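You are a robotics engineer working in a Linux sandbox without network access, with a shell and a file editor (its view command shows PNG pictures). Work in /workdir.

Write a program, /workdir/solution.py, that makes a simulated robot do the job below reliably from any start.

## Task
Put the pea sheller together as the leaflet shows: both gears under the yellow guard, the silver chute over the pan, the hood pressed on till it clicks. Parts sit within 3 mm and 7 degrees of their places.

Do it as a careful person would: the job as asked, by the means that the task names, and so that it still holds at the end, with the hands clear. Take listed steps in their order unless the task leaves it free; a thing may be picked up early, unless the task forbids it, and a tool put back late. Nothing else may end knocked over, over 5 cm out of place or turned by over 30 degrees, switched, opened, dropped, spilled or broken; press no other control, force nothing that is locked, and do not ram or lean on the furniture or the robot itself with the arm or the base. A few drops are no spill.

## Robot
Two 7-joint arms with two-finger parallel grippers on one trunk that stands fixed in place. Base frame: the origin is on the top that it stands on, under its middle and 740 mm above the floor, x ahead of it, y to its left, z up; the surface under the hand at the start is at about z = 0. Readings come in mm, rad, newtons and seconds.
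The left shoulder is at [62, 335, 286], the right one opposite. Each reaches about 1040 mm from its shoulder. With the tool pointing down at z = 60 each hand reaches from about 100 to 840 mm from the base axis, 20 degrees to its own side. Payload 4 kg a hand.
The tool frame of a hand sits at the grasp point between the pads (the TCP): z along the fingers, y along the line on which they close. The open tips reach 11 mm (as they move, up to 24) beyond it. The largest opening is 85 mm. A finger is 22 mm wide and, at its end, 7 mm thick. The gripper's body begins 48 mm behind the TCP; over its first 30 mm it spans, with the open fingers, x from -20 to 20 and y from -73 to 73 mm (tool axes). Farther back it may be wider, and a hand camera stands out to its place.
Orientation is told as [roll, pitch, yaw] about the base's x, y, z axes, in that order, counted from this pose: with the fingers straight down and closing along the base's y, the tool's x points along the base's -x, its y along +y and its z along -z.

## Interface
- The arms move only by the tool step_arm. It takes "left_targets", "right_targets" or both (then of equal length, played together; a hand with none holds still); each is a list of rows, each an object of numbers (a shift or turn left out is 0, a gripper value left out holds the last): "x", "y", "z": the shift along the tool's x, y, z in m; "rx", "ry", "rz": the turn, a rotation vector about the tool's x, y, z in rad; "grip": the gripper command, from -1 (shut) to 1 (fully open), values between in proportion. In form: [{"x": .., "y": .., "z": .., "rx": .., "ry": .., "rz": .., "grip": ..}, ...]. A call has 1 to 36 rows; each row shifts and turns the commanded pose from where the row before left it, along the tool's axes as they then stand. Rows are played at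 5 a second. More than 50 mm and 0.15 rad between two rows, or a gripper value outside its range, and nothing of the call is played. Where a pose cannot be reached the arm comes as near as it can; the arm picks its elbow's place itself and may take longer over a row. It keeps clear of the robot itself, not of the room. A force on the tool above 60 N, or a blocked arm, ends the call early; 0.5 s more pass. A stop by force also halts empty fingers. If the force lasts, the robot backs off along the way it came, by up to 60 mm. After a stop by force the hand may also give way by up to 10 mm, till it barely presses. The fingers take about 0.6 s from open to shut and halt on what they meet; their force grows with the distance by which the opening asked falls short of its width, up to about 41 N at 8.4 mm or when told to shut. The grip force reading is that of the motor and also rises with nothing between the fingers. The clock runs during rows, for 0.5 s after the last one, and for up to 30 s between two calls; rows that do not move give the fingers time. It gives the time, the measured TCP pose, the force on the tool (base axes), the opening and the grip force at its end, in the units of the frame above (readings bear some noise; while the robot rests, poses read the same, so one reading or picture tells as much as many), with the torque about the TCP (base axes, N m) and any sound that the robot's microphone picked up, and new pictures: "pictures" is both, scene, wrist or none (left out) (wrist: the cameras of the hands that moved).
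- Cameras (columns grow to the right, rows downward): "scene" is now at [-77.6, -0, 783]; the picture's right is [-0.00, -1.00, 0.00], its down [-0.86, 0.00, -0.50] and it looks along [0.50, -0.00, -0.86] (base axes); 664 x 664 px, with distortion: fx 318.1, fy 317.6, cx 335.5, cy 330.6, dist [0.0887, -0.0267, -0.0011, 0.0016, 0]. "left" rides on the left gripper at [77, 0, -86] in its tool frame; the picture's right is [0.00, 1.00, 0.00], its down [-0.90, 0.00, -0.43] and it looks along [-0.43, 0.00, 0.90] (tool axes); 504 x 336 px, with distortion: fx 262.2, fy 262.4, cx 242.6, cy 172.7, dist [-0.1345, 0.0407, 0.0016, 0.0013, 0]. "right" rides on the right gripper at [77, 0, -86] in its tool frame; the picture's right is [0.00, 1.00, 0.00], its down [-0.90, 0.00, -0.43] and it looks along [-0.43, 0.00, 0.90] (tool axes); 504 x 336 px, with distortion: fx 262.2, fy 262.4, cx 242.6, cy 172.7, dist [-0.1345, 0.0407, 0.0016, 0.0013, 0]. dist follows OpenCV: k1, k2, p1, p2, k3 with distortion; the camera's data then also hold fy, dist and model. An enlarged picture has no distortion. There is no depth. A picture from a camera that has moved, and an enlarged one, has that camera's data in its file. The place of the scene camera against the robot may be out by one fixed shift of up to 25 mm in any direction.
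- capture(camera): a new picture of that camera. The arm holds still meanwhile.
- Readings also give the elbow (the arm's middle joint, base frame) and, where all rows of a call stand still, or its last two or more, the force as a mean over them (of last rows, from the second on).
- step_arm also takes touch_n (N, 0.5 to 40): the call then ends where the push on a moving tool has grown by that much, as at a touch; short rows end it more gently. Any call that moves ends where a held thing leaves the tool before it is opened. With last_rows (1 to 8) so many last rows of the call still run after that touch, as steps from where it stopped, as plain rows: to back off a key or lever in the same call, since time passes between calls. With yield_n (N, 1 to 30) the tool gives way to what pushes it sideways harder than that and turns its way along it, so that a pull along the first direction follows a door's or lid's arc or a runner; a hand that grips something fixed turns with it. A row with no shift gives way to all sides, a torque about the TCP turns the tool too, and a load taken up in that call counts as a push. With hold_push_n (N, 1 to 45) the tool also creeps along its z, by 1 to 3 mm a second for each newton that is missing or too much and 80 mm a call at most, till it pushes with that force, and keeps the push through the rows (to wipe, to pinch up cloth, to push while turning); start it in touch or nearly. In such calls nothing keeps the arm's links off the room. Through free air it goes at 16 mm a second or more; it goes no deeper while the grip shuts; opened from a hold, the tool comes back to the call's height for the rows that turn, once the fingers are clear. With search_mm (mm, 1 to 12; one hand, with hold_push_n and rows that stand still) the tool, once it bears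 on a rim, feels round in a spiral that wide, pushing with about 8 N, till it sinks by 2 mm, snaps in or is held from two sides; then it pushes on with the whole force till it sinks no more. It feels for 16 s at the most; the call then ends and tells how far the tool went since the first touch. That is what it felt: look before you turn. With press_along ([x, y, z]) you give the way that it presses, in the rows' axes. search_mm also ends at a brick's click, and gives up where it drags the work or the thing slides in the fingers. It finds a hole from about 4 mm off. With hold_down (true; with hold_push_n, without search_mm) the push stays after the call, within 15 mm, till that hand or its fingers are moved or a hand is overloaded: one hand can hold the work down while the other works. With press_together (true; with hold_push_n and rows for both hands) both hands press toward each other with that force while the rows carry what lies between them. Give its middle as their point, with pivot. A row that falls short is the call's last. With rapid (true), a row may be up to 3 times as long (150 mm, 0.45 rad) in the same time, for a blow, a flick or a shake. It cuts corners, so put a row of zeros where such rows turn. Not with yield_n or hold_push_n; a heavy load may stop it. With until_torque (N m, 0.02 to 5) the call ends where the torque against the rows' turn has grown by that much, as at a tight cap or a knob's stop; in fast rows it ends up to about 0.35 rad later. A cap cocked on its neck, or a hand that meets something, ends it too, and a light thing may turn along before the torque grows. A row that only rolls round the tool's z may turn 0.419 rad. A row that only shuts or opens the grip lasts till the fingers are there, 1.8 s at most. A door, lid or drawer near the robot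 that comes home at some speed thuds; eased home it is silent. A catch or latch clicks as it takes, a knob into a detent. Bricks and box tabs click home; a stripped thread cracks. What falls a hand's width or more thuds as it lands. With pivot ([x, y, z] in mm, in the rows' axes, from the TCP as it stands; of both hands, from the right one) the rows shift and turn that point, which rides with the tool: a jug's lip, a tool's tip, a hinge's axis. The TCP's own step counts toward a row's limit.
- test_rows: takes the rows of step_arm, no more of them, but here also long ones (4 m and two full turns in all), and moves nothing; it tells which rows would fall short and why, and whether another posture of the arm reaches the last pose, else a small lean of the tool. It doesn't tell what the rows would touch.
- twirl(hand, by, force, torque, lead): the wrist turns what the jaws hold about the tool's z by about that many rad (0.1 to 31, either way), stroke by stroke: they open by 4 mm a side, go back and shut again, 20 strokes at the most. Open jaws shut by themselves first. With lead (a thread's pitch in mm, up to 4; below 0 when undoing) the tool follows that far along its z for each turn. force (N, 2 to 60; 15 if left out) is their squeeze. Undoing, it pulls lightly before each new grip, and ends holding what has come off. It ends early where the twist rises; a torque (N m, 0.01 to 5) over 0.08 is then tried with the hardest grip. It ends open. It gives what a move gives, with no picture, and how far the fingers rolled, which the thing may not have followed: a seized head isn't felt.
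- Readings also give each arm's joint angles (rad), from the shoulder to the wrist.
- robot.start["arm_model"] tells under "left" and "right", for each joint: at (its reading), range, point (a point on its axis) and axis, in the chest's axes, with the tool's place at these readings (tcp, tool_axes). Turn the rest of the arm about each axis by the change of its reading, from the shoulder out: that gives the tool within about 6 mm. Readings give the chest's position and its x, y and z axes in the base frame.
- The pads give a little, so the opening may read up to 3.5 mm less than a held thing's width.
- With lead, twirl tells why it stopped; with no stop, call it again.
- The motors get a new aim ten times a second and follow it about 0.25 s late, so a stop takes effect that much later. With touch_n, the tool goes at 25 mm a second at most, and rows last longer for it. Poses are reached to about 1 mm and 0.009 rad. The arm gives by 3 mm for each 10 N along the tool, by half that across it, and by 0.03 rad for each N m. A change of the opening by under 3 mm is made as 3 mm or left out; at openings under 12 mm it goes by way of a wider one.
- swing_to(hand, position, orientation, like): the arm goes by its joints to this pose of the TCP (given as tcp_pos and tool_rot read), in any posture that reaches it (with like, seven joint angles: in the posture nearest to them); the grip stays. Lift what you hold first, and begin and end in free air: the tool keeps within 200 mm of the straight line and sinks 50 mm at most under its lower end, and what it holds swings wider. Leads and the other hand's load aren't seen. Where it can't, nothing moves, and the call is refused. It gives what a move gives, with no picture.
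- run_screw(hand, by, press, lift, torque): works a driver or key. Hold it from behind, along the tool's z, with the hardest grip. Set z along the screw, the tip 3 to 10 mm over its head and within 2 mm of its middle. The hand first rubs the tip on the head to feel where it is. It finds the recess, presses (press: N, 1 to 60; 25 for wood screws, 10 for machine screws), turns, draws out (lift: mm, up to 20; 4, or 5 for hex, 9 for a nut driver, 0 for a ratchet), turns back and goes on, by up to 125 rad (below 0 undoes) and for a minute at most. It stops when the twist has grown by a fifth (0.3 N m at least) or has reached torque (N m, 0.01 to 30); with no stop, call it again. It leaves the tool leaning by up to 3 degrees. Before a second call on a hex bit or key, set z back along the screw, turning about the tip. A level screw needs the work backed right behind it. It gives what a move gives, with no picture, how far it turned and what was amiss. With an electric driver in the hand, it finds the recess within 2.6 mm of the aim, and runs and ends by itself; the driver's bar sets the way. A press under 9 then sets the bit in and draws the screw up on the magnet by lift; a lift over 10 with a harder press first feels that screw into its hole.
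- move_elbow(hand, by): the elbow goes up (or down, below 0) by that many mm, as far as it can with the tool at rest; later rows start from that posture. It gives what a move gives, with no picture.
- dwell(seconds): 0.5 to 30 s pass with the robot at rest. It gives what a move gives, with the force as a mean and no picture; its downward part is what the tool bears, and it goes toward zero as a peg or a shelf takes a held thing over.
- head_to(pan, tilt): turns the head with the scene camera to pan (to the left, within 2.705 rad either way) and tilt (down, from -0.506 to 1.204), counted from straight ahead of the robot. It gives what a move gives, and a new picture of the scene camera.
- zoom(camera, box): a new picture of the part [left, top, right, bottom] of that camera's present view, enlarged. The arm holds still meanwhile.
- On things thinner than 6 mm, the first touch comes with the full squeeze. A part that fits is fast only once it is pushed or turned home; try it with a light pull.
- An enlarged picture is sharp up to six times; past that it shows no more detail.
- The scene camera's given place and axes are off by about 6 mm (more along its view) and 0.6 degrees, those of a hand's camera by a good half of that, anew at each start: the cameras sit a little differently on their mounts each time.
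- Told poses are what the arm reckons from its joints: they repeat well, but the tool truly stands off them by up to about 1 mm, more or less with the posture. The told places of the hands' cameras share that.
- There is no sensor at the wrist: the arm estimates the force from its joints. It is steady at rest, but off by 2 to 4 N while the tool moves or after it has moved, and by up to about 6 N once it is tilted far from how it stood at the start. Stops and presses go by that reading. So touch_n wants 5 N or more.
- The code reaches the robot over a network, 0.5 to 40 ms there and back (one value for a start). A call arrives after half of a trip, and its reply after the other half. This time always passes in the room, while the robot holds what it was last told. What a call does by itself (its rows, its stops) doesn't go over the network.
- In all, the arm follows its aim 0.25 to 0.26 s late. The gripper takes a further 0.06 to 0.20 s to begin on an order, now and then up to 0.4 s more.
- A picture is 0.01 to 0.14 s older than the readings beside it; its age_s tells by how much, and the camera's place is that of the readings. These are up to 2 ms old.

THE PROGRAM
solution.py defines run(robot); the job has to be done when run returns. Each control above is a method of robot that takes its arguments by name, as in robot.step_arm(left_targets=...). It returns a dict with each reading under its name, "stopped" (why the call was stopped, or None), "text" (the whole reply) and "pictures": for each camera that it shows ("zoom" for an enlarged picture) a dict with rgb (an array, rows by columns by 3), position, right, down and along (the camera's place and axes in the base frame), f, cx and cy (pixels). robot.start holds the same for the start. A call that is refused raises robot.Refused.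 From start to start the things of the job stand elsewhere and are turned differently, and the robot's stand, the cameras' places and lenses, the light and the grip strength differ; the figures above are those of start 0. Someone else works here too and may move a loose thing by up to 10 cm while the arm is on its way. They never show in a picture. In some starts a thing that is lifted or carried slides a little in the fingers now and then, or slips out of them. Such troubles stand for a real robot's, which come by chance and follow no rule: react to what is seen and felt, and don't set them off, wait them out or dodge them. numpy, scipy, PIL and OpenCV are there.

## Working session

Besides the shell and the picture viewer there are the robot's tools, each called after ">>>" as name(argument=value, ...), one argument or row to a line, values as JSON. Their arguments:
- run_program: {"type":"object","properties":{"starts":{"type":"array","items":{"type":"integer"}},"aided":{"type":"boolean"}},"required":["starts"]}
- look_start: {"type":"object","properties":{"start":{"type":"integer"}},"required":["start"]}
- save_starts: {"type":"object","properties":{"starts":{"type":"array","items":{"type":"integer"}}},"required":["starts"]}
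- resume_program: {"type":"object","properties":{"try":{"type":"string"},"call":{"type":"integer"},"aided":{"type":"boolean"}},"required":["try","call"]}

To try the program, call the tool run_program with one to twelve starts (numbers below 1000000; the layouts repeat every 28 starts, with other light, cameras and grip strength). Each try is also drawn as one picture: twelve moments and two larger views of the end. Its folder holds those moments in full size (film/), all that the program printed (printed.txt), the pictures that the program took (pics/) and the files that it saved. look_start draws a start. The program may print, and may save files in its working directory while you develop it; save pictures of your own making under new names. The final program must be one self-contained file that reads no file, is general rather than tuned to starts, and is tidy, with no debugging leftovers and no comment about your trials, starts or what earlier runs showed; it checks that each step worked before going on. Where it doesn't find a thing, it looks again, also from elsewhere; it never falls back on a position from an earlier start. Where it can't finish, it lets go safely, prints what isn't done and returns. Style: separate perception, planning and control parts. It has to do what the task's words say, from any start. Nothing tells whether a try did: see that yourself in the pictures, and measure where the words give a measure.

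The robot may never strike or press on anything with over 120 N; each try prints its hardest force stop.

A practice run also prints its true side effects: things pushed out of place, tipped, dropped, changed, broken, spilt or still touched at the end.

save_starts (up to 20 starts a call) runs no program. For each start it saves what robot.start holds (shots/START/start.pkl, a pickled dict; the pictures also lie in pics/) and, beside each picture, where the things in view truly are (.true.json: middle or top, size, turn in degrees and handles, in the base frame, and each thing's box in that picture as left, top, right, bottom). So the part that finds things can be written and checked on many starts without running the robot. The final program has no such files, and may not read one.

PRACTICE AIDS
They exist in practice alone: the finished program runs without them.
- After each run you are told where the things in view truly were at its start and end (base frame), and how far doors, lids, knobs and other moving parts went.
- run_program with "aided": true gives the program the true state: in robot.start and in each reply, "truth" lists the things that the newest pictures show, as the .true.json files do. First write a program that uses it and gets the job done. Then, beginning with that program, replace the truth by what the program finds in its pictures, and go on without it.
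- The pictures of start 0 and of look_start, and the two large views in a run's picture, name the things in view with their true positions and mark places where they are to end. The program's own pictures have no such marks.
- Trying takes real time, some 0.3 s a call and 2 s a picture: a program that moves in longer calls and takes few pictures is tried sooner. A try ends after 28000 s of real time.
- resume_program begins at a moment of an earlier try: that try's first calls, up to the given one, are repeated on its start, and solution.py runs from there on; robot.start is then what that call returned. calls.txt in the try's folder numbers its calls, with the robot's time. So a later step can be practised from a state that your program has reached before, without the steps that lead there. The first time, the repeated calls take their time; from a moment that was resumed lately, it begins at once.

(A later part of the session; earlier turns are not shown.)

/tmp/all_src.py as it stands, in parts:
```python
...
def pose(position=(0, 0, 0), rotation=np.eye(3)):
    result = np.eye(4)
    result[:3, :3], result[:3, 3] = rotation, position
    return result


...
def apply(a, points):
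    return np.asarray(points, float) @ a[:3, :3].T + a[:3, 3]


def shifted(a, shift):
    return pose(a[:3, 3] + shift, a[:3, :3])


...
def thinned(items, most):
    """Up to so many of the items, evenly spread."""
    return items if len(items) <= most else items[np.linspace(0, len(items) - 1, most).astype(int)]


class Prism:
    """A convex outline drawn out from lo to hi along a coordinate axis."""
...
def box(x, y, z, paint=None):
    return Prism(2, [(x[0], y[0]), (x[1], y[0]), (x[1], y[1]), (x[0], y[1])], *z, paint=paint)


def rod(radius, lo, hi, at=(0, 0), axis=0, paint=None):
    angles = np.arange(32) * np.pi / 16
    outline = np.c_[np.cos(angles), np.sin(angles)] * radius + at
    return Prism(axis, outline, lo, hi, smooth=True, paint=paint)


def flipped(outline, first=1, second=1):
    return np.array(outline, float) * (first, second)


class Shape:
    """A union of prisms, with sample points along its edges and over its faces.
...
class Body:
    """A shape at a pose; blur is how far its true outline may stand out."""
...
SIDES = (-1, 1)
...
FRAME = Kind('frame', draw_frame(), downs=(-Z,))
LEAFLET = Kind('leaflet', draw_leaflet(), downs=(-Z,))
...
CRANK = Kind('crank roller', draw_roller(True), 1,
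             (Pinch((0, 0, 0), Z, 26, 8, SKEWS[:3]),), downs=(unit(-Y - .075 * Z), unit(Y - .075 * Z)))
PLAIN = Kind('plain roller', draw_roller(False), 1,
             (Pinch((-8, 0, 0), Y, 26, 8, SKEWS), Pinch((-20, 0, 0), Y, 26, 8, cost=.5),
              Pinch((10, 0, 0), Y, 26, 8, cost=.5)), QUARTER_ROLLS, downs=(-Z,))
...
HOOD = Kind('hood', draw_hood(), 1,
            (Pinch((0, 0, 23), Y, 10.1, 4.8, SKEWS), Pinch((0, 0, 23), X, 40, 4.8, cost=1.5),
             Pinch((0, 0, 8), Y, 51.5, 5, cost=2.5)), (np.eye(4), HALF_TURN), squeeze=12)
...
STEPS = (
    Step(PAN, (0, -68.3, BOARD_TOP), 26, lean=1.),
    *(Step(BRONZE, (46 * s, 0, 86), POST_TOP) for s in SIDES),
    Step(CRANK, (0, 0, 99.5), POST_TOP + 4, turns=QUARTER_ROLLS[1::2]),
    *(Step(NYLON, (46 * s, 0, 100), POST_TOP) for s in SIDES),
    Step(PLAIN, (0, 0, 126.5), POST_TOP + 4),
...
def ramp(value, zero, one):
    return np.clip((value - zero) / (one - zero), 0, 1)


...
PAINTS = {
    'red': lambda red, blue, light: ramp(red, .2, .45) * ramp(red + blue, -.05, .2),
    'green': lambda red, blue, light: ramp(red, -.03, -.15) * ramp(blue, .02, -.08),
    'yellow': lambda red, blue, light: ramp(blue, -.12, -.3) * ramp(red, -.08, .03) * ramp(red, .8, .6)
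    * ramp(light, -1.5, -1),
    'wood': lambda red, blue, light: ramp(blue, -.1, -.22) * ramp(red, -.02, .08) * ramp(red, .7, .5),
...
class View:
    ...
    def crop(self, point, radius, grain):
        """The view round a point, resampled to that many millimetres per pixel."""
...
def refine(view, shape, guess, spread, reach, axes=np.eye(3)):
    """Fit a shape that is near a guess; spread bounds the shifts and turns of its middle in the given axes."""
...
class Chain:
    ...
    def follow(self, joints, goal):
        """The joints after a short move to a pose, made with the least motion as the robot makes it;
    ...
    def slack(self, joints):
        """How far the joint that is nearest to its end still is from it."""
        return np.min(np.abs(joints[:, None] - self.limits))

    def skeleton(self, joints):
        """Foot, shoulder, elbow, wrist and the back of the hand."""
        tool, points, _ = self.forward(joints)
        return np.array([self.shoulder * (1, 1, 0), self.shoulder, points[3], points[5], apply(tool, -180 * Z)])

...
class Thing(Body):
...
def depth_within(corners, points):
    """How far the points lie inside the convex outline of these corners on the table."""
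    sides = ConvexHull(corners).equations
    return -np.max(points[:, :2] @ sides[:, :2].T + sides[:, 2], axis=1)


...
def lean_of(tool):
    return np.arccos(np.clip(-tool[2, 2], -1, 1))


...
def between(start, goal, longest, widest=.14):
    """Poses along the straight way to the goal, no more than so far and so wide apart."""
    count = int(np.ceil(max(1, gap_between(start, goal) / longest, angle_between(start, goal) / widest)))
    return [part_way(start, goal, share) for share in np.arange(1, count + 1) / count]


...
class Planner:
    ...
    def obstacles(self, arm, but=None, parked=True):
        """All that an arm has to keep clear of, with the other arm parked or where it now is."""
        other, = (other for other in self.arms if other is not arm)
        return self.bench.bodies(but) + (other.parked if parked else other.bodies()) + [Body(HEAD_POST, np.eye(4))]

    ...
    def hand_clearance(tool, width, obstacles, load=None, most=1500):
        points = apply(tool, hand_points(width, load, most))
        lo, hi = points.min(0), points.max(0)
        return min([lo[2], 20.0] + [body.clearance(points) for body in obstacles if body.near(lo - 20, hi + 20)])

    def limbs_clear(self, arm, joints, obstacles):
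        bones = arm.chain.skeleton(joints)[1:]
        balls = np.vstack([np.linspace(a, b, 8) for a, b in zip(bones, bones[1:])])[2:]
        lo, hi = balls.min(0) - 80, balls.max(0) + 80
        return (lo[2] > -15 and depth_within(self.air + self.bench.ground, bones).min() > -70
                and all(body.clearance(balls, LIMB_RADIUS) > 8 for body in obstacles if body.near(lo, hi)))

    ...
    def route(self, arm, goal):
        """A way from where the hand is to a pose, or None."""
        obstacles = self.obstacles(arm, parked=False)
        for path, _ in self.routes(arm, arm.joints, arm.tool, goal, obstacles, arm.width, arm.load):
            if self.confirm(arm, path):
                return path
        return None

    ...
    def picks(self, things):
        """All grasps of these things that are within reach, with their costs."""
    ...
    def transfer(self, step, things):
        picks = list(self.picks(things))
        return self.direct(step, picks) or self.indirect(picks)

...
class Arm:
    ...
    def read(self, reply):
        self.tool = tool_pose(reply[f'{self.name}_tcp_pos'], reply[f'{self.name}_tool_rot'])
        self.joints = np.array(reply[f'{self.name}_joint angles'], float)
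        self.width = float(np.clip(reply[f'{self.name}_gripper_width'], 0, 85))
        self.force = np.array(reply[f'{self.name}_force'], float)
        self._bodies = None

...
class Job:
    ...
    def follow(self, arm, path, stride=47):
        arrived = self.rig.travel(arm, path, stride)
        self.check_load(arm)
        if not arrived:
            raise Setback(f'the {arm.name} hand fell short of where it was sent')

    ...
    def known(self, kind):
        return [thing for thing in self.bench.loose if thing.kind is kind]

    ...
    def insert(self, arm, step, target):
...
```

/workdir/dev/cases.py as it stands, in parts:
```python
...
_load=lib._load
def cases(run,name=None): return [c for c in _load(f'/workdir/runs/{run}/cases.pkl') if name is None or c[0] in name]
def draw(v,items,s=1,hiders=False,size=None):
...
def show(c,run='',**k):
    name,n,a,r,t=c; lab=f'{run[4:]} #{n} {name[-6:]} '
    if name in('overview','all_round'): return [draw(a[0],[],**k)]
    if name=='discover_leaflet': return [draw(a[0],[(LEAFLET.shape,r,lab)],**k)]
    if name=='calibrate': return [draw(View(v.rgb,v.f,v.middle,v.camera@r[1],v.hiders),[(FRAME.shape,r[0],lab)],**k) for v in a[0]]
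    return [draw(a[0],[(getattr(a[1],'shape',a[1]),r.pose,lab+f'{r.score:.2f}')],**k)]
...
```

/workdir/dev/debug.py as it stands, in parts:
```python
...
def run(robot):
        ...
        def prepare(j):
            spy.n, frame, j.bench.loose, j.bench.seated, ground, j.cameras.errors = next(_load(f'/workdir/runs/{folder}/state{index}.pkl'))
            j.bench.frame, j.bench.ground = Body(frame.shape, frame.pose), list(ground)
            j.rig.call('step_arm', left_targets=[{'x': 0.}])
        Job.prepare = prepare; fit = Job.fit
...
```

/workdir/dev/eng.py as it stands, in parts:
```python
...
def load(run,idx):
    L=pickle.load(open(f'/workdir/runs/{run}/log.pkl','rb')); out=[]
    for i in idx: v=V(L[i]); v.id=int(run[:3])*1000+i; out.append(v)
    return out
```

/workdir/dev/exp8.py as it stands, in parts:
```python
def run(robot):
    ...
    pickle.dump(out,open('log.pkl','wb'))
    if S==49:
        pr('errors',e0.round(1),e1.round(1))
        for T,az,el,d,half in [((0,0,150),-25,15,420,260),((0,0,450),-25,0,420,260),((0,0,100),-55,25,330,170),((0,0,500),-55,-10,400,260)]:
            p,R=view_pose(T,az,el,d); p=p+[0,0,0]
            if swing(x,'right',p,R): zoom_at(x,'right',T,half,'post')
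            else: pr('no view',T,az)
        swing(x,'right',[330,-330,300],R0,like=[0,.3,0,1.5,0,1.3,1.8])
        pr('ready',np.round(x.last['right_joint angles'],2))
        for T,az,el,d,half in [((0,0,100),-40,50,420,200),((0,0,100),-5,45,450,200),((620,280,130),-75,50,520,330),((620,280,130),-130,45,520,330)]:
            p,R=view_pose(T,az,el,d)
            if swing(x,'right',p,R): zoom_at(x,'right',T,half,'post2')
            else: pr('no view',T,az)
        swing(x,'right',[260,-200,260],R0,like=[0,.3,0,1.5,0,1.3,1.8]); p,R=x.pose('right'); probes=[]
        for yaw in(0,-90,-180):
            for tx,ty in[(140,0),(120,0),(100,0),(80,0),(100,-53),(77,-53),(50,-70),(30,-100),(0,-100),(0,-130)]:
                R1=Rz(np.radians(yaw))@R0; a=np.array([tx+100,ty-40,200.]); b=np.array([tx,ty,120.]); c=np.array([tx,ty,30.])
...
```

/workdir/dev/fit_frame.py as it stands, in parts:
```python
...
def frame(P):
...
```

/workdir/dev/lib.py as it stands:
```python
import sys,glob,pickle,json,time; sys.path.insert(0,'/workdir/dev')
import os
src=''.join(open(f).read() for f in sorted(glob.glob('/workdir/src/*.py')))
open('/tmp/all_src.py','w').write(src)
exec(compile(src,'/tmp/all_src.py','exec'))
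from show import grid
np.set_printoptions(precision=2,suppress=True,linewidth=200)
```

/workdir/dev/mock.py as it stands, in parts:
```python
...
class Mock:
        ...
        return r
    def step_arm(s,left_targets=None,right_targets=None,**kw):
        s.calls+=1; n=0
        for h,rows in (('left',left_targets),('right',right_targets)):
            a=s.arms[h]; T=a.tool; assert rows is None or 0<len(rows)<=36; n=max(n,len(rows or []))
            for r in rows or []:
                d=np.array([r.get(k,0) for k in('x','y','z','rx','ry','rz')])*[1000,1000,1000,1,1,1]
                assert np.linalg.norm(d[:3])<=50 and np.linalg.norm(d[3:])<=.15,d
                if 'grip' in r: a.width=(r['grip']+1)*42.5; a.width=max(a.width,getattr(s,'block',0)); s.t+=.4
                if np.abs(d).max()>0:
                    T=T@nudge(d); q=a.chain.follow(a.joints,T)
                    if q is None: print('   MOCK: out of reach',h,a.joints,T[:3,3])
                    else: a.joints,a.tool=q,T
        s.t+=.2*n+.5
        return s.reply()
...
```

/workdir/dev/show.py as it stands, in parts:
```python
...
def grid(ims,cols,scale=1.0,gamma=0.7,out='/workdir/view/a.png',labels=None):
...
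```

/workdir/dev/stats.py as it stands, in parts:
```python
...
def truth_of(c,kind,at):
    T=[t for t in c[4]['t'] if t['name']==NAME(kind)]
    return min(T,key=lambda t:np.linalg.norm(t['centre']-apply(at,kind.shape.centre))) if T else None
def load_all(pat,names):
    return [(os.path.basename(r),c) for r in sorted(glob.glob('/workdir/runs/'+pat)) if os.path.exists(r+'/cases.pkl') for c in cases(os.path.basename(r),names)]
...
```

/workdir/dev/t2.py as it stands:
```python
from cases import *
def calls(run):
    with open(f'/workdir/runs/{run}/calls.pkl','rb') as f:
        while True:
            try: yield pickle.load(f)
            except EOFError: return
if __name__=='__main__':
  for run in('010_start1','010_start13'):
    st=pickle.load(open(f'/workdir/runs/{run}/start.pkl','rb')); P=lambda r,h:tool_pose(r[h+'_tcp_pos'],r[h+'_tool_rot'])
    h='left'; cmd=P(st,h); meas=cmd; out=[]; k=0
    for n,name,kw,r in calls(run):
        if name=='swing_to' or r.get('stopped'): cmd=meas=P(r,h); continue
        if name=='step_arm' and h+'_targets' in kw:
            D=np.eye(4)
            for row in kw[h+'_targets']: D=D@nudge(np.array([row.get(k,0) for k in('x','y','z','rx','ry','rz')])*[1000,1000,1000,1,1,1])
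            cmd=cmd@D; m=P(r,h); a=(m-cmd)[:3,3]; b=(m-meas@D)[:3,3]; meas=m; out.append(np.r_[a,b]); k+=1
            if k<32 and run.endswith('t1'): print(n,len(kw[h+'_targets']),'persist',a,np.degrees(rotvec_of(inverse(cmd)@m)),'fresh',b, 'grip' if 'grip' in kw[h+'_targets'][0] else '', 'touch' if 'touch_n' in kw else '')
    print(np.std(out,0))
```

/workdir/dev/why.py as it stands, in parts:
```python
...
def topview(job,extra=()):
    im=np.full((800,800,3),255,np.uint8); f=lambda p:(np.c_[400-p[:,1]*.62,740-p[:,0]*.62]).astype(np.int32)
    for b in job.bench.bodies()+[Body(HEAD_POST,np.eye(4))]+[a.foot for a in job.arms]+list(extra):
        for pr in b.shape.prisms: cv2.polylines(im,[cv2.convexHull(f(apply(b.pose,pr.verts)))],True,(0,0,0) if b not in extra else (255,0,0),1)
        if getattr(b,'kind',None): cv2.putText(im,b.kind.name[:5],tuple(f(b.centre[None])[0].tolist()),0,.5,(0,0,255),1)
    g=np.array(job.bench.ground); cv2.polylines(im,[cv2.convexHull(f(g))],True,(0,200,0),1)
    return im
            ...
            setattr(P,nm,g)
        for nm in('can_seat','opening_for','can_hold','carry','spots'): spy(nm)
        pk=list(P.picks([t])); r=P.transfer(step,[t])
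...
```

View /workdir/view/a.png

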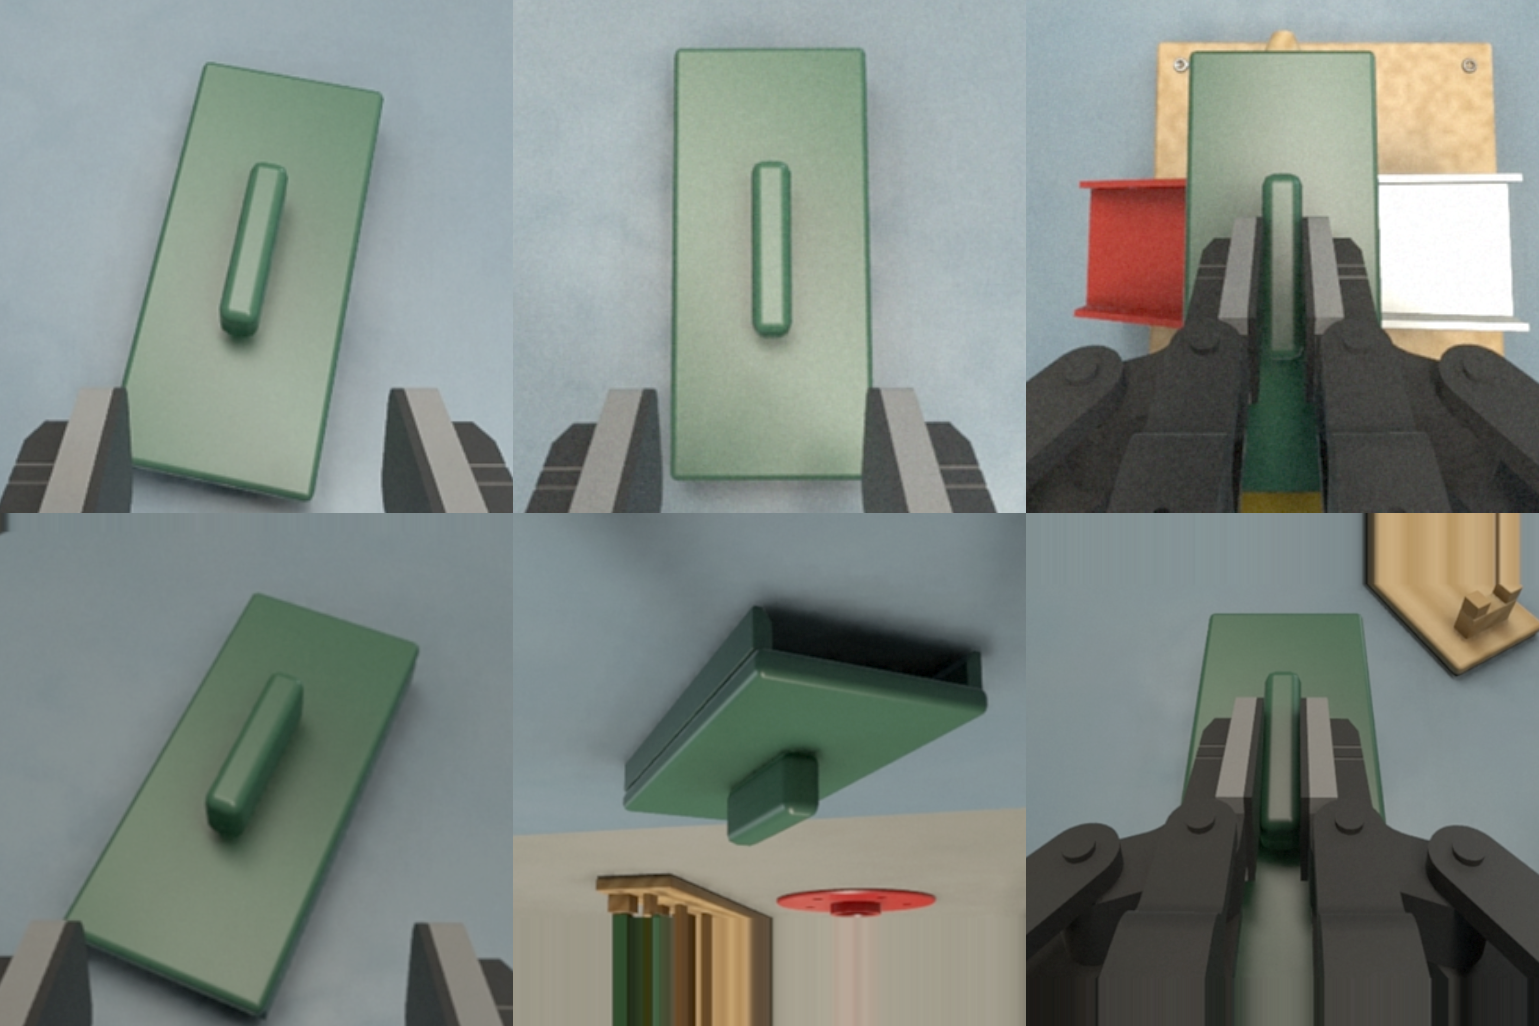

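```bash
cd /workdir/dev; cat > replay.py <<'E'
from cases import *
from t2 import calls
from mock import Mock
from why import topview
import collections
def replay(run,call=None,index=None):
    st=pickle.load(open(f'/workdir/runs/{run}/start.pkl','rb')); rob=Mock(0,st); job=lib.Job(rob); states=[]
    for f in glob.glob(f'/workdir/runs/{run}/state*.pkl'): states.append((int(f.split('state')[-1][:-4]),next(_load(f))))
    states.sort(key=lambda s:s[0]); S=[s for i,s in states if (i<=index if index is not None else s[0]<=call)]
    if S:
        n,frame,job.bench.loose,job.bench.seated,ground,job.cameras.errors=S[-1]; job.bench.frame,job.bench.ground=Body(frame.shape,frame.pose),list(ground); call=call or n
    else:
        c=cases(run,['calibrate'])[-1]; job.bench.frame=Body(FRAME.shape,c[3][0]); job.bench.ground.append(c[3][0][:2,3]); l=cases(run,['discover_leaflet'])[0][3]; job.bench.loose=[Thing(LEAFLET.shape,l,8,LEAFLET)]
    for k,name,kw,r in calls(run):
        if k<=call and 'left_tcp_pos' in r:
            for a in job.arms+list(rob.arms.values()): a.read(r); a.aim=a.tool
    return job
def explain(job,f):
    """why traces fail"""
    P=job.planner; C=collections.Counter(); o=P.trace
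    def trace(arm,joints,way,obstacles,width=None,load=None,margin=0.):
        r=o(arm,joints,way,obstacles,width,load,margin)
        if r is None:
            why='?'
            for i,tool in enumerate([t for a,b in zip(way,way[1:]) for t in between(a,b,30,.15)]):
                q=arm.chain.follow(joints,tool)
                if q is None: why='reach q=%s'%joints.round(1); break
                if arm.chain.slack(q)<.03<arm.chain.slack(joints): why='limit j%d'%(np.abs(q[:,None]-arm.chain.limits).min(1).argmin()+1); break
                if not P.limbs_clear(arm,q,obstacles): why='limbs '+('room' if not P.limbs_clear(arm,q,[]) else [getattr(getattr(b,'kind',None),'name','body') for b in obstacles if not P.limbs_clear(arm,q,[b])][0]); break
                if width is not None and P.hand_clearance(tool,width,obstacles+[arm.foot],load,150)<margin: why='hand '+([getattr(getattr(b,'kind',None),'name','body') for b in obstacles+[arm.foot] if P.hand_clearance(tool,width,[b],load,150)<margin]+['floor'])[0]; break
                joints=q
            C[arm.name[0],f'm{margin:.0f}',why if len(C)<12 else why.split(' q=')[0]]+=1
        else: C[arm.name[0],f'm{margin:.0f}','ok']+=1
        return r
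    P.trace=trace
    for nm in('can_seat','opening_for','can_hold','carry','spots'):
        def mk(nm):
            oo=getattr(P,nm)
            def g(*a,**k):
                r=oo(*a,**k)
                if nm=='spots': r=list(itertools.islice(r,12))
                C[a[0].name[0],nm,bool(r)]+=1; return r
            setattr(P,nm,g)
        mk(nm)
    t0=time.process_time(); r=f(); print('  ->',bool(r),'%.1fs'%(time.process_time()-t0),'; '.join(f'{" ".join(map(str,k))}:{v}' for k,v in sorted(C.items(),key=str)))
    for nm in('trace','can_seat','opening_for','can_hold','carry','spots'): delattr(P,nm)
    return r
E
python - <<'E'
from replay import *
for run,call,h in(('011_start14',26,1),('011_start18',75,1),('011_start5',288,1),('011_start0',302,0)):
    j=replay(run,call); a=j.arms[h]; print(run,a.joints,a.tool[:3,3]); explain(j,lambda:j.planner.route(a,a.home))
ims=[]
for run in('011_start3','011_start8','011_start16'):
    j=replay(run,index=3); t=j.known(CRANK); print(run,t[0].centre,len(list(j.planner.picks(t)))); explain(j,lambda:j.planner.transfer(STEPS[3],t)); ims.append(topview(j))
grid(ims,3,.65,gamma=1)
E
```

```text
011_start14 [ 0.31  0.59 -0.19  1.27 -0.2   1.33  1.73] [494.3 -35.4 256. ]
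  -> False 0.0s r m0 limbs room:6Traceback (most recent call last):
  File "<stdin>", line 3, in <module>
  File "/workdir/dev/replay.py", line 8, in replay
    for f in glob.glob(f'/workdir/runs/{run}/state*.pkl'): states.append((int(f.split('state')[-1][:-4]),next(_load(f))))
                                                                                                              ^^^^^
NameError: name '_load' is not defined. Did you mean: 'Load'?
```

View /workdir/view/a.png

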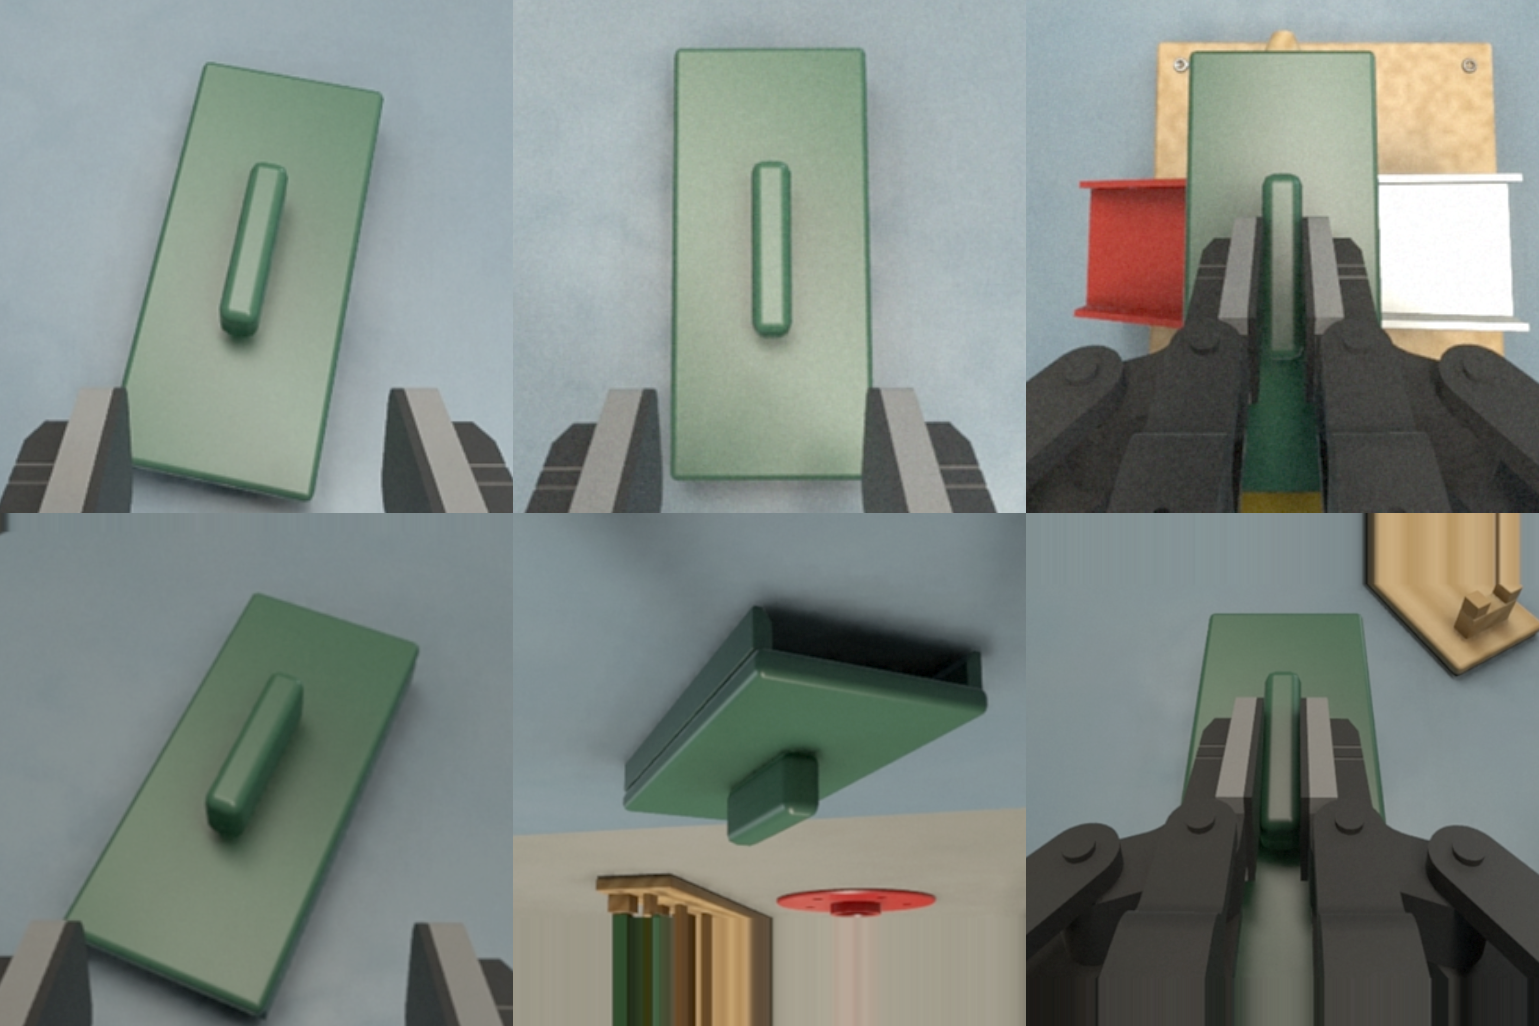

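```bash
cd /workdir/dev; sed -i 's/^from t2 import calls/from t2 import calls\n_load=lib._load/' replay.py; python - <<'E'
from replay import *
for run,call,h in(('011_start18',75,1),('011_start5',288,1),('011_start0',302,0)):
    j=replay(run,call); a=j.arms[h]; print(run,a.joints,a.tool[:3,3]); explain(j,lambda:j.planner.route(a,a.home))
ims=[]
for run in('011_start3','011_start8','011_start16'):
    j=replay(run,index=3); t=j.known(CRANK); print(run,t[0].centre,len(list(j.planner.picks(t)))); explain(j,lambda:j.planner.transfer(STEPS[3],t)); ims.append(topview(j))
grid(ims,3,.65,gamma=1)
E
```

```text
011_start18 [ 0.22  0.75  0.33  1.92 -1.27  1.11 -0.55] [ 490.7 -109.9  106.8]
  -> False 0.5s r m0 ok:12; r m15 limbs room:3; r m15 limit j6:2; r m15 limit j7:5; r m15 reach q=[ 0.5  0.6  0.3  1.  -0.4  2.  -0.7]:1; r m15 reach q=[ 0.7 -0.   0.5  1.7 -0.2  1.  -2.9]:1
011_start5 [ 1.94  0.73  1.46  2.08 -0.63  0.32 -0.26] [473.2 -29.3 244.1]
  -> False 0.1s r m0 limbs room:6
011_start0 [ 1.9   0.77  1.34  1.92 -0.41  0.4  -0.54] [478.7 -30.7 244.7]
  -> False 0.0s l m0 limbs room:6
011_start3 [836.98 -89.33  13.29] 52
  -> True 0.7s r can_hold True:2; r carry True:1; r m0 ok:5; r m15 hand body:1; r m15 ok:2; r m2 ok:2; r opening_for True:1; r spots True:1
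011_start8 [ 850.66 -119.74   11.22] 46
  -> True 1.0s r can_hold True:2; r carry True:1; r m0 ok:11; r m0 reach q=[ 0.3  1.1  0.3  0.3 -0.   1.4  2.9]:3; r m15 hand body:2; r m15 limit j7:3; r m15 ok:2; r m15 reach q=[ 0.4  1.2  0.3  0.2 -0.   1.5  2.5]:1; r m15 reach q=[ 0.4  1.2  0.4  0.3 -0.   1.4  2.4]:1; r m2 ok:2; r opening_for True:1; r spots True:1
011_start16 [ 867.06 -182.13   10.88] 38
  -> True 0.9s r can_hold True:2; r carry True:1; r m0 ok:4; r m15 ok:2; r m2 ok:2; r opening_for True:1; r spots True:1
```

```bash
cd /workdir/dev; python - <<'E'
from replay import *
for run,call,h in(('011_start14',26,1),('011_start5',288,1),('011_start0',302,0)):
    j=replay(run,call); a=j.arms[h]; b=a.chain.skeleton(a.joints); P=j.planner; print(run,b.round().tolist(),depth_within(P.air+j.bench.ground,b[1:]))
    g=np.array(P.air+j.bench.ground); print(g[ConvexHull(g).vertices].round().tolist())
for k,name,kw,r in calls('011_start5'):
    if k>262 and name=='step_arm' and 'right_targets' in kw: print(k,np.array(r['right_joint angles']),r['right_elbow'],r['right_tcp_pos'])
E
grep -h 'test:' ../runs/011_start{3,8,16}/log.txt | cut -c1-200 | awk '{$1="";$2="";print}' | sort | uniq -c | sort -rn | head -8;  grep -h 'REFUSED' ../runs/011*/log.txt | cut -c1-200 | awk '{$1="";$2="";print}' | sort | uniq -c | sort -rn | head; sed -n '/==== 3/,$p' ../runs/011_start3/log.txt | head -12 | cut -c1-200
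```

```text
011_start14 [[60.0, -330.0, 0.0], [60.0, -330.0, 286.0], [282.0, -264.0, 637.0], [545.0, -114.0, 552.0], [524.0, -81.0, 428.0]] [ -0.    79.03 -71.45 -43.7 ]
[[491.0, -31.0], [430.0, 291.0], [201.0, 339.0], [60.0, 330.0], [60.0, -330.0], [160.0, -396.0], [430.0, -292.0]]
011_start5 [[60.0, -330.0, 0.0], [60.0, -330.0, 286.0], [-33.0, -59.0, 594.0], [248.0, -30.0, 456.0], [342.0, -29.0, 367.0]] [ -0.   -93.47 187.6  282.1 ]
[[836.0, -246.0], [902.0, -13.0], [430.0, 292.0], [102.0, 331.0], [60.0, 330.0], [60.0, -330.0], [245.0, -536.0]]
011_start0 [[60.0, 330.0, 0.0], [60.0, 330.0, 286.0], [-25.0, 46.0, 585.0], [253.0, -26.0, 457.0], [348.0, -28.0, 368.0]] [ -0.   -84.61 193.4  287.6 ]
[[779.0, -137.0], [919.0, 73.0], [430.0, 291.0], [102.0, 331.0], [60.0, 330.0], [60.0, -330.0], [150.0, -494.0]]
273 [ 0.17  0.09  0.09  1.11 -0.02  1.64  1.58] [99.9, -328.9, 705.0] [481.3, -286.4, 520.8]
274 [ 0.27  1.02  0.    1.15 -0.71  0.3   0.89] [407.1, -238.9, 506.1] [838.5, -51.6, 106.9]
277 [ 0.31  1.18  0.08  0.91 -0.69  0.37  0.8 ] [432.1, -214.9, 445.8] [877.0, -29.6, 66.0]
278 [ 0.33  1.27  0.12  0.77 -0.68  0.42  0.74] [442.0, -203.1, 408.0] [895.7, -18.1, 43.1]
279 [ 0.33  1.27  0.12  0.77 -0.68  0.42  0.74] [442.0, -203.1, 408.0] [895.8, -18.2, 43.5]
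280 [ 0.34  1.24  0.14  0.77 -0.67  0.46  0.7 ] [436.8, -201.9, 422.1] [896.1, -17.7, 68.3]
282 [ 1.83  0.73  1.31  2.09 -0.68  0.26 -0.22] [-2.0, -50.8, 594.9] [477.0, -30.1, 203.6]
284 [ 1.83  0.75  1.25  2.14 -0.71  0.15 -0.23] [-5.0, -43.9, 588.2] [473.8, -29.5, 190.3]
285 [ 1.81  0.76  1.22  2.14 -0.72  0.13 -0.24] [-0.0, -43.0, 588.0] [474.2, -29.8, 184.4]
286 [ 1.81  0.76  1.22  2.15 -0.72  0.12 -0.24] [-1.0, -41.9, 586.8] [474.1, -29.9, 184.3]
287 [ 1.94  0.73  1.46  2.08 -0.63  0.32 -0.26] [-33.9, -58.1, 594.0] [473.2, -29.2, 244.1]
288 [ 1.94  0.73  1.46  2.08 -0.63  0.32 -0.26] [-33.2, -59.0, 594.0] [473.2, -29.3, 244.1]
      1   test: right hand would fall short: row 9, 10, 11, 12, 13, 14, 15, 16, 17, 18 (row 9: the arm would meet the other arm; short by 80.0 mm and 0.576 rad; anoth
      1   test: right hand would fall short: row 8, 9, 10 (row 8: the arm would meet the other arm; short by 393.0 mm and 0.436 rad; another posture of the arm reache
      1   test: left hand would fall short: row 6, 7, 8 (row 6: the arm would meet the other arm; short by 134.0 mm and 0.349 rad; another posture of the arm reaches
      1   test: left hand would fall short: row 2, 3, 4, 5, 6, 7, 8 (row 2: the arm would meet the other arm; short by 448.0 mm and 0.192 rad; another posture of the
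 137.1 #81  fit ==== 3 crank roller
 137.1 #82     test: right hand would fall short: row 8, 9, 10 (row 8: the arm would meet the other arm; short by 393.0 mm and 0.436 rad; another posture of the arm reache
 140.6 #84     travel left True to [481.62 286.39 522.01] off [ 0.78  0.71 -0.81] 0.3 w 26.5
 145.5 #86     travel right True to [ 782.94 -107.54  116.92] off [ 0.16  1.34 -0.42] 0.2 w 48.3
 145.5 #87     locate_near crank roller 0.72 shown 0.90 at [840.64 -92.98   8.99] err [-0.36  0.02 -2.01] yaw -0.3 tilt 86.0/87 moved 6.7
 145.5 #87  PRINT Setback: there is no way to take the crank roller.
 145.5 #87  recover 
 145.5 #87  survey 
 150.0 #89     travel right True to [ 481.86 -286.15  522.02] off [-0.06  0.55 -0.92] 0.2 w 48.3
 150.0 #93     overview None
 150.0 #93     locate_near frame 0.75 shown 0.85 at [489.93 -54.34  73.32]  moved 0.0
 150.0 #93     discover_leaflet [715.99 291.25   0.  ] 0.03 
```

```bash
cd /workdir/dev; python - <<'E'
from replay import *
for run in('011_start3','011_start8','011_start16'):
    c=[c for c in cases(run,['locate_near']) if c[2][1] is CRANK][0]
    j=replay(run,c[1]); t=j.known(CRANK); t[0].pose=c[3].pose; print(run,t[0].centre,t[0].pose[:3,3],t[0].pose[2,:3],len(list(j.planner.picks(t)))); explain(j,lambda:j.planner.transfer(STEPS[3],t))
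    P=j.planner; pk=sorted(P.picks(t),key=lambda p:p[0])[:4]
    for cost,arm,th,g in pk:
        tool=th.pose@g.closing; print('   ',arm.name,round(cost,2),np.degrees(lean_of(tool)).round(),'floor %.1f'%P.hand_clearance(tool,26,[]),'obst %.1f'%P.hand_clearance(tool,26,P.obstacles(arm,th)),[round(P.hand_clearance(tool,o,[th]),1) for o in(48,40,34)],[round(P.hand_clearance(tool,o,[]),1) for o in(48,40,34)])
E
```

```text
011_start3 [840.64 -92.98   8.99] [ 825.67 -117.45   10.67] [0.   1.   0.07] 52
  -> False 0.3s l can_hold False:8; l can_hold True:14; l opening_for False:22; r can_hold False:10; r can_hold True:20; r opening_for False:30
    right 0.52 23.0 floor 1.3 obst 1.3 [np.float64(2.5), np.float64(1.6), np.float64(1.2)] [np.float64(2.5), np.float64(1.6), np.float64(1.2)]
    right 0.71 33.0 floor 1.3 obst 1.3 [np.float64(2.3), np.float64(1.6), np.float64(1.2)] [np.float64(2.3), np.float64(1.6), np.float64(1.2)]
    right 0.77 23.0 floor 1.3 obst 1.3 [np.float64(2.5), np.float64(1.6), np.float64(1.2)] [np.float64(2.5), np.float64(1.6), np.float64(1.2)]
    right 0.96 33.0 floor 1.3 obst 1.3 [np.float64(2.3), np.float64(1.6), np.float64(1.2)] [np.float64(2.3), np.float64(1.6), np.float64(1.2)]
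011_start8 [ 852.99 -118.04    8.98] [ 837.62 -142.27   10.55] [0.   1.   0.06] 46
  -> False 0.3s l can_hold False:8; l can_hold True:8; l opening_for False:16; r can_hold False:6; r can_hold True:24; r opening_for False:30
    right 0.61 22.0 floor 1.3 obst 1.3 [np.float64(2.6), np.float64(1.7), np.float64(1.2)] [np.float64(2.6), np.float64(1.7), np.float64(1.2)]
    right 0.72 33.0 floor 1.3 obst 1.3 [np.float64(2.4), np.float64(1.6), np.float64(1.2)] [np.float64(2.4), np.float64(1.6), np.float64(1.2)]
    right 0.85 22.0 floor 1.3 obst 1.3 [np.float64(2.6), np.float64(1.7), np.float64(1.2)] [np.float64(2.6), np.float64(1.7), np.float64(1.2)]
    right 0.97 33.0 floor 1.3 obst 1.3 [np.float64(2.4), np.float64(1.6), np.float64(1.2)] [np.float64(2.4), np.float64(1.6), np.float64(1.2)]
011_start16 [ 866.06 -183.37    9.06] [ 847.1  -204.9    10.71] [0.01 1.   0.07] 40
  -> False 0.2s l can_hold False:4; l can_hold True:6; l opening_for False:10; r can_hold False:3; r can_hold True:27; r opening_for False:30
    right 0.63 23.0 floor 1.3 obst 1.3 [np.float64(2.5), np.float64(1.6), np.float64(1.2)] [np.float64(2.5), np.float64(1.6), np.float64(1.2)]
    right 0.72 34.0 floor 1.3 obst 1.3 [np.float64(2.3), np.float64(1.6), np.float64(1.2)] [np.float64(2.3), np.float64(1.6), np.float64(1.2)]
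    right 0.88 23.0 floor 1.3 obst 1.3 [np.float64(2.5), np.float64(1.6), np.float64(1.2)] [np.float64(2.5), np.float64(1.6), np.float64(1.2)]
    right 0.97 34.0 floor 1.3 obst 1.3 [np.float64(2.3), np.float64(1.6), np.float64(1.2)] [np.float64(2.3), np.float64(1.6), np.float64(1.2)]
```

```bash
cd /workdir/dev; cat > refit.py <<'E'
from stats import *
def fit(make,P,steps,C,passes=2):
    """C: list of (kind,view,pose,truth centre); the height is tied to the truth"""
    def ev(P,v=False):
        sh={k:make(k,**P) for k in set(c[0] for c in C)}; S=[]; out=[]
        for k,view,at,t in C:
            if t is not None: at=shifted(at,(view.eye-at[:3,3])/(view.eye-at[:3,3])[2]*(t[2]-apply(at,sh[k].centre)[2]))
            r=refine(view,sh[k],at,(3,3,.15,.01,.01,.03),2); S.append(r.score); out.append(r.pose)
            if v: f=refine(view,sh[k],r.pose,(3,3,3,.06,.06,.06),2); print('  ',k.name,'%.2f'%r.score,apply(r.pose,sh[k].centre)-t,'free %.2f'%f.score,apply(f.pose,sh[k].centre)-t)
        return (np.mean(S),sh,out) if v else np.mean(S)
    best=ev(P); print(best)
    for it in range(passes):
        for k,d in steps.items():
            for s in(1,-1):
                moved=False
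                while True:
                    Q=dict(P); Q[k]=round(Q[k]+s*d/(it+1),2); e=ev(Q)
                    if e>best+.001: P,best,moved=Q,e,True
                    else: break
                if moved: break
        print(P,best,flush=True)
    _,sh,out=ev(P,True); return [draw(c[1].crop(apply(at,sh[c[0]].centre),sh[c[0]].radius*1.05,sh[c[0]].radius/240),[(sh[c[0]],at,'')]) for c,at in zip(C,out)]
def pick(kinds,most,names=('locate_near','locate_held'),ok=lambda run,c:True):
    C=[]
    for run,c in load_all('011*',names):
        k=c[2][1]
        if k in kinds and c[3].score>.5 and ok(run,c):
            t=truth_of(c,k,c[3].pose)
            if t: C.append((k,c[2][0],c[3].pose,np.array(t['centre'])))
    return [C[i] for i in thinned(np.arange(len(C)),most)]
E
cat > /tmp/r1.py <<'E'
import sys; sys.path.insert(0,'/workdir/dev')
from refit import *
def make(k,r,h,g0,g1,gr,sr,pe,a0,a1,aw,alo,ahi,kr,k0,k1,ko):
    p=[rod(r,-h,h),rod(gr,-g0,-g1,paint='silver'),rod(sr,-g1,a0 if k is CRANK else pe,paint='silver')]
    if k is CRANK: p+=[box((a0,a1),(-aw,aw),(-alo,ahi),'shade'),rod(kr,k0,k1,(0,-ko),paint='shade')]
    return Shape(p,2,'red')
P=dict(r=12.5,h=34,g0=76,g1=66.9,gr=12,sr=4,pe=59,a0=67.5,a1=72.3,aw=6,alo=60,ahi=6.4,kr=8.5,k0=73,k1=107,ko=53.4)
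ims=fit(make,P,dict(h=.4,g0=.6,g1=.5,gr=.5,sr=.3,pe=.6,a0=.5,a1=.5,aw=.5,alo=.8,ahi=.6,kr=.5,k0=.6,k1=1,ko=.6,r=.2),pick((CRANK,PLAIN),14))
grid(ims[:6],3,1,gamma=1,out='/workdir/view/b.png')
E
cat > /tmp/r2.py <<'E'
import sys; sys.path.insert(0,'/workdir/dev')
from refit import *
lib.PAINTS['green']=lambda red, blue, light: ramp(red, .06, -.06) * ramp(blue, .02, -.08)
def make(k,L,W,z1,c,hl,hw,top,hc,sw,sl):
    skirt = [(23.55, 0), (sw, 0), (sw, 11), (22.2, 11), (22.2, 3)]
    tab = [(36, 1), (38.2, 1), (39.56, 4), (39.56, 11), (36, 11)]
    return Shape([box((-L,L),(-W,W),(11,z1)),Prism(0,[(-hw,z1),(hw,z1),(hw,top-hc),(hw-hc,top),(hc-hw,top),(-hw,top-hc)],-hl,hl)]
                 + [Prism(0, flipped(skirt, s), -sl, sl) for s in SIDES]
                 + [Prism(1, flipped(tab, s), t * 15.2, t * 21.5) for s in SIDES for t in SIDES], 2, 'green')
P=dict(L=58.4,W=26.2,z1=15.2,c=0,hl=22,hw=5,top=31,hc=1.7,sw=25.7,sl=57.2)
ims=fit(make,P,dict(L=.4,W=.3,z1=.5,hl=.5,hw=.3,hc=.4,sw=.4,sl=.6),pick((HOOD,),14,ok=lambda run,c:run[9:]!='1' or c[1]<300))
grid(ims[:6],3,1,gamma=1)
E
export OMP_NUM_THREADS=1; (python /tmp/r1.py > /tmp/a.txt 2>&1 & python /tmp/r2.py > /tmp/b.txt 2>&1; wait); cat /tmp/a.txt /tmp/b.txt
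```

```text
0.7089198920521697
{'r': 12.9, 'h': 34, 'g0': 76, 'g1': 66.9, 'gr': 12, 'sr': 4, 'pe': 59, 'a0': 66.5, 'a1': 72.3, 'aw': 6, 'alo': 59.2, 'ahi': 6.4, 'kr': 8.5, 'k0': 73.6, 'k1': 107, 'ko': 53.4} 0.7715500461260988
{'r': 12.9, 'h': 34, 'g0': 76, 'g1': 66.9, 'gr': 11.75, 'sr': 4, 'pe': 59, 'a0': 66.5, 'a1': 72.3, 'aw': 6, 'alo': 59.2, 'ahi': 6.7, 'kr': 8.5, 'k0': 73.6, 'k1': 107, 'ko': 53.4} 0.7754118847818336
   crank roller 0.82 [-0.44 -0.71  0.14] free 0.82 [-0.44 -0.71  0.23]
   plain roller 0.82 [0.88 0.41 0.03] free 0.81 [0.89 0.42 0.31]
   plain roller 0.84 [-0.47 -0.54  0.03] free 0.84 [-0.49 -0.43 -0.41]
   crank roller 0.71 [-1.96 -0.41  0.14] free 0.72 [-1.94 -0.43  0.82]
   plain roller 0.84 [-0.77  0.07  0.02] free 0.84 [-0.75  0.1   0.57]
   crank roller 0.71 [-0.32 -0.53  0.33] free 0.77 [-0.36 -0.64  0.88]
   plain roller 0.71 [ 0.06 -0.34  0.02] free 0.72 [ 0.14 -0.35  0.23]
   crank roller 0.74 [-1.4   0.28 -0.06] free 0.74 [-1.31  0.29 -0.25]
   crank roller 0.86 [-1.15 -0.09  0.21] free 0.87 [-1.24  0.03  0.93]
   plain roller 0.83 [1.15 0.73 0.03] free 0.85 [ 0.96  0.85 -0.73]
   crank roller 0.76 [-1.24  0.18 -0.  ] free 0.77 [-0.59  0.12 -0.67]
   crank roller 0.74 [ 0.1  -1.61  0.11] free 0.73 [ 0.11 -1.62  0.48]
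   crank roller 0.64 [-0.77 -1.12  0.04] free 0.72 [-1.04 -1.15  0.4 ]
   crank roller 0.84 [-1.82  0.09 -0.06] free 0.86 [-1.14  0.01 -0.72]
0.689204999301169
{'L': 59.2, 'W': 26.2, 'z1': 15.2, 'c': 0, 'hl': 20.5, 'hw': 4.4, 'top': 31, 'hc': 1.7, 'sw': 26.1, 'sl': 57.2} 0.7484660144353071
{'L': 59.0, 'W': 26.2, 'z1': 15.45, 'c': 0, 'hl': 20.25, 'hw': 4.4, 'top': 31, 'hc': 1.7, 'sw': 26.1, 'sl': 57.2} 0.7552255407463168
   hood 0.71 [ 0.33 -1.96 -0.  ] free 0.72 [ 0.44 -2.09 -0.01]
   hood 0.79 [ 0.39  0.46 -0.  ] free 0.79 [ 0.4   0.45 -0.05]
   hood 0.66 [-1.98  0.95 -0.01] free 0.73 [-1.87  0.84 -0.67]
   hood 0.64 [-1.88  0.93 -0.02] free 0.71 [-1.61  0.67 -1.27]
   hood 0.82 [-0.65  1.19  0.  ] free 0.82 [-0.68  1.21 -0.  ]
   hood 0.87 [-2.06 -0.02 -0.06] free 0.89 [-1.8  -0.01 -0.67]
   hood 0.85 [ 1.08  0.59 -0.07] free 0.88 [ 1.32  0.59 -1.07]
   hood 0.68 [3.11 3.7  0.02] free 0.69 [3.17 3.81 0.27]
   hood 0.69 [6.46 0.39 0.23] free 0.77 [4.15 0.73 1.26]
   hood 0.74 [ 2.13  2.99 -0.02] free 0.76 [1.79 3.08 0.53]
   hood 0.86 [1.97 2.04 0.06] free 0.88 [1.56 2.26 0.93]
   hood 0.83 [ 0.35  0.65 -0.03] free 0.88 [ 0.52  0.57 -0.94]
   hood 0.63 [-0.12  0.23 -0.1 ] free 0.68 [-0.65  0.21 -1.18]
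   hood 0.80 [ 0.1  -0.58  0.06] free 0.78 [-0.05 -0.57  0.83]
```

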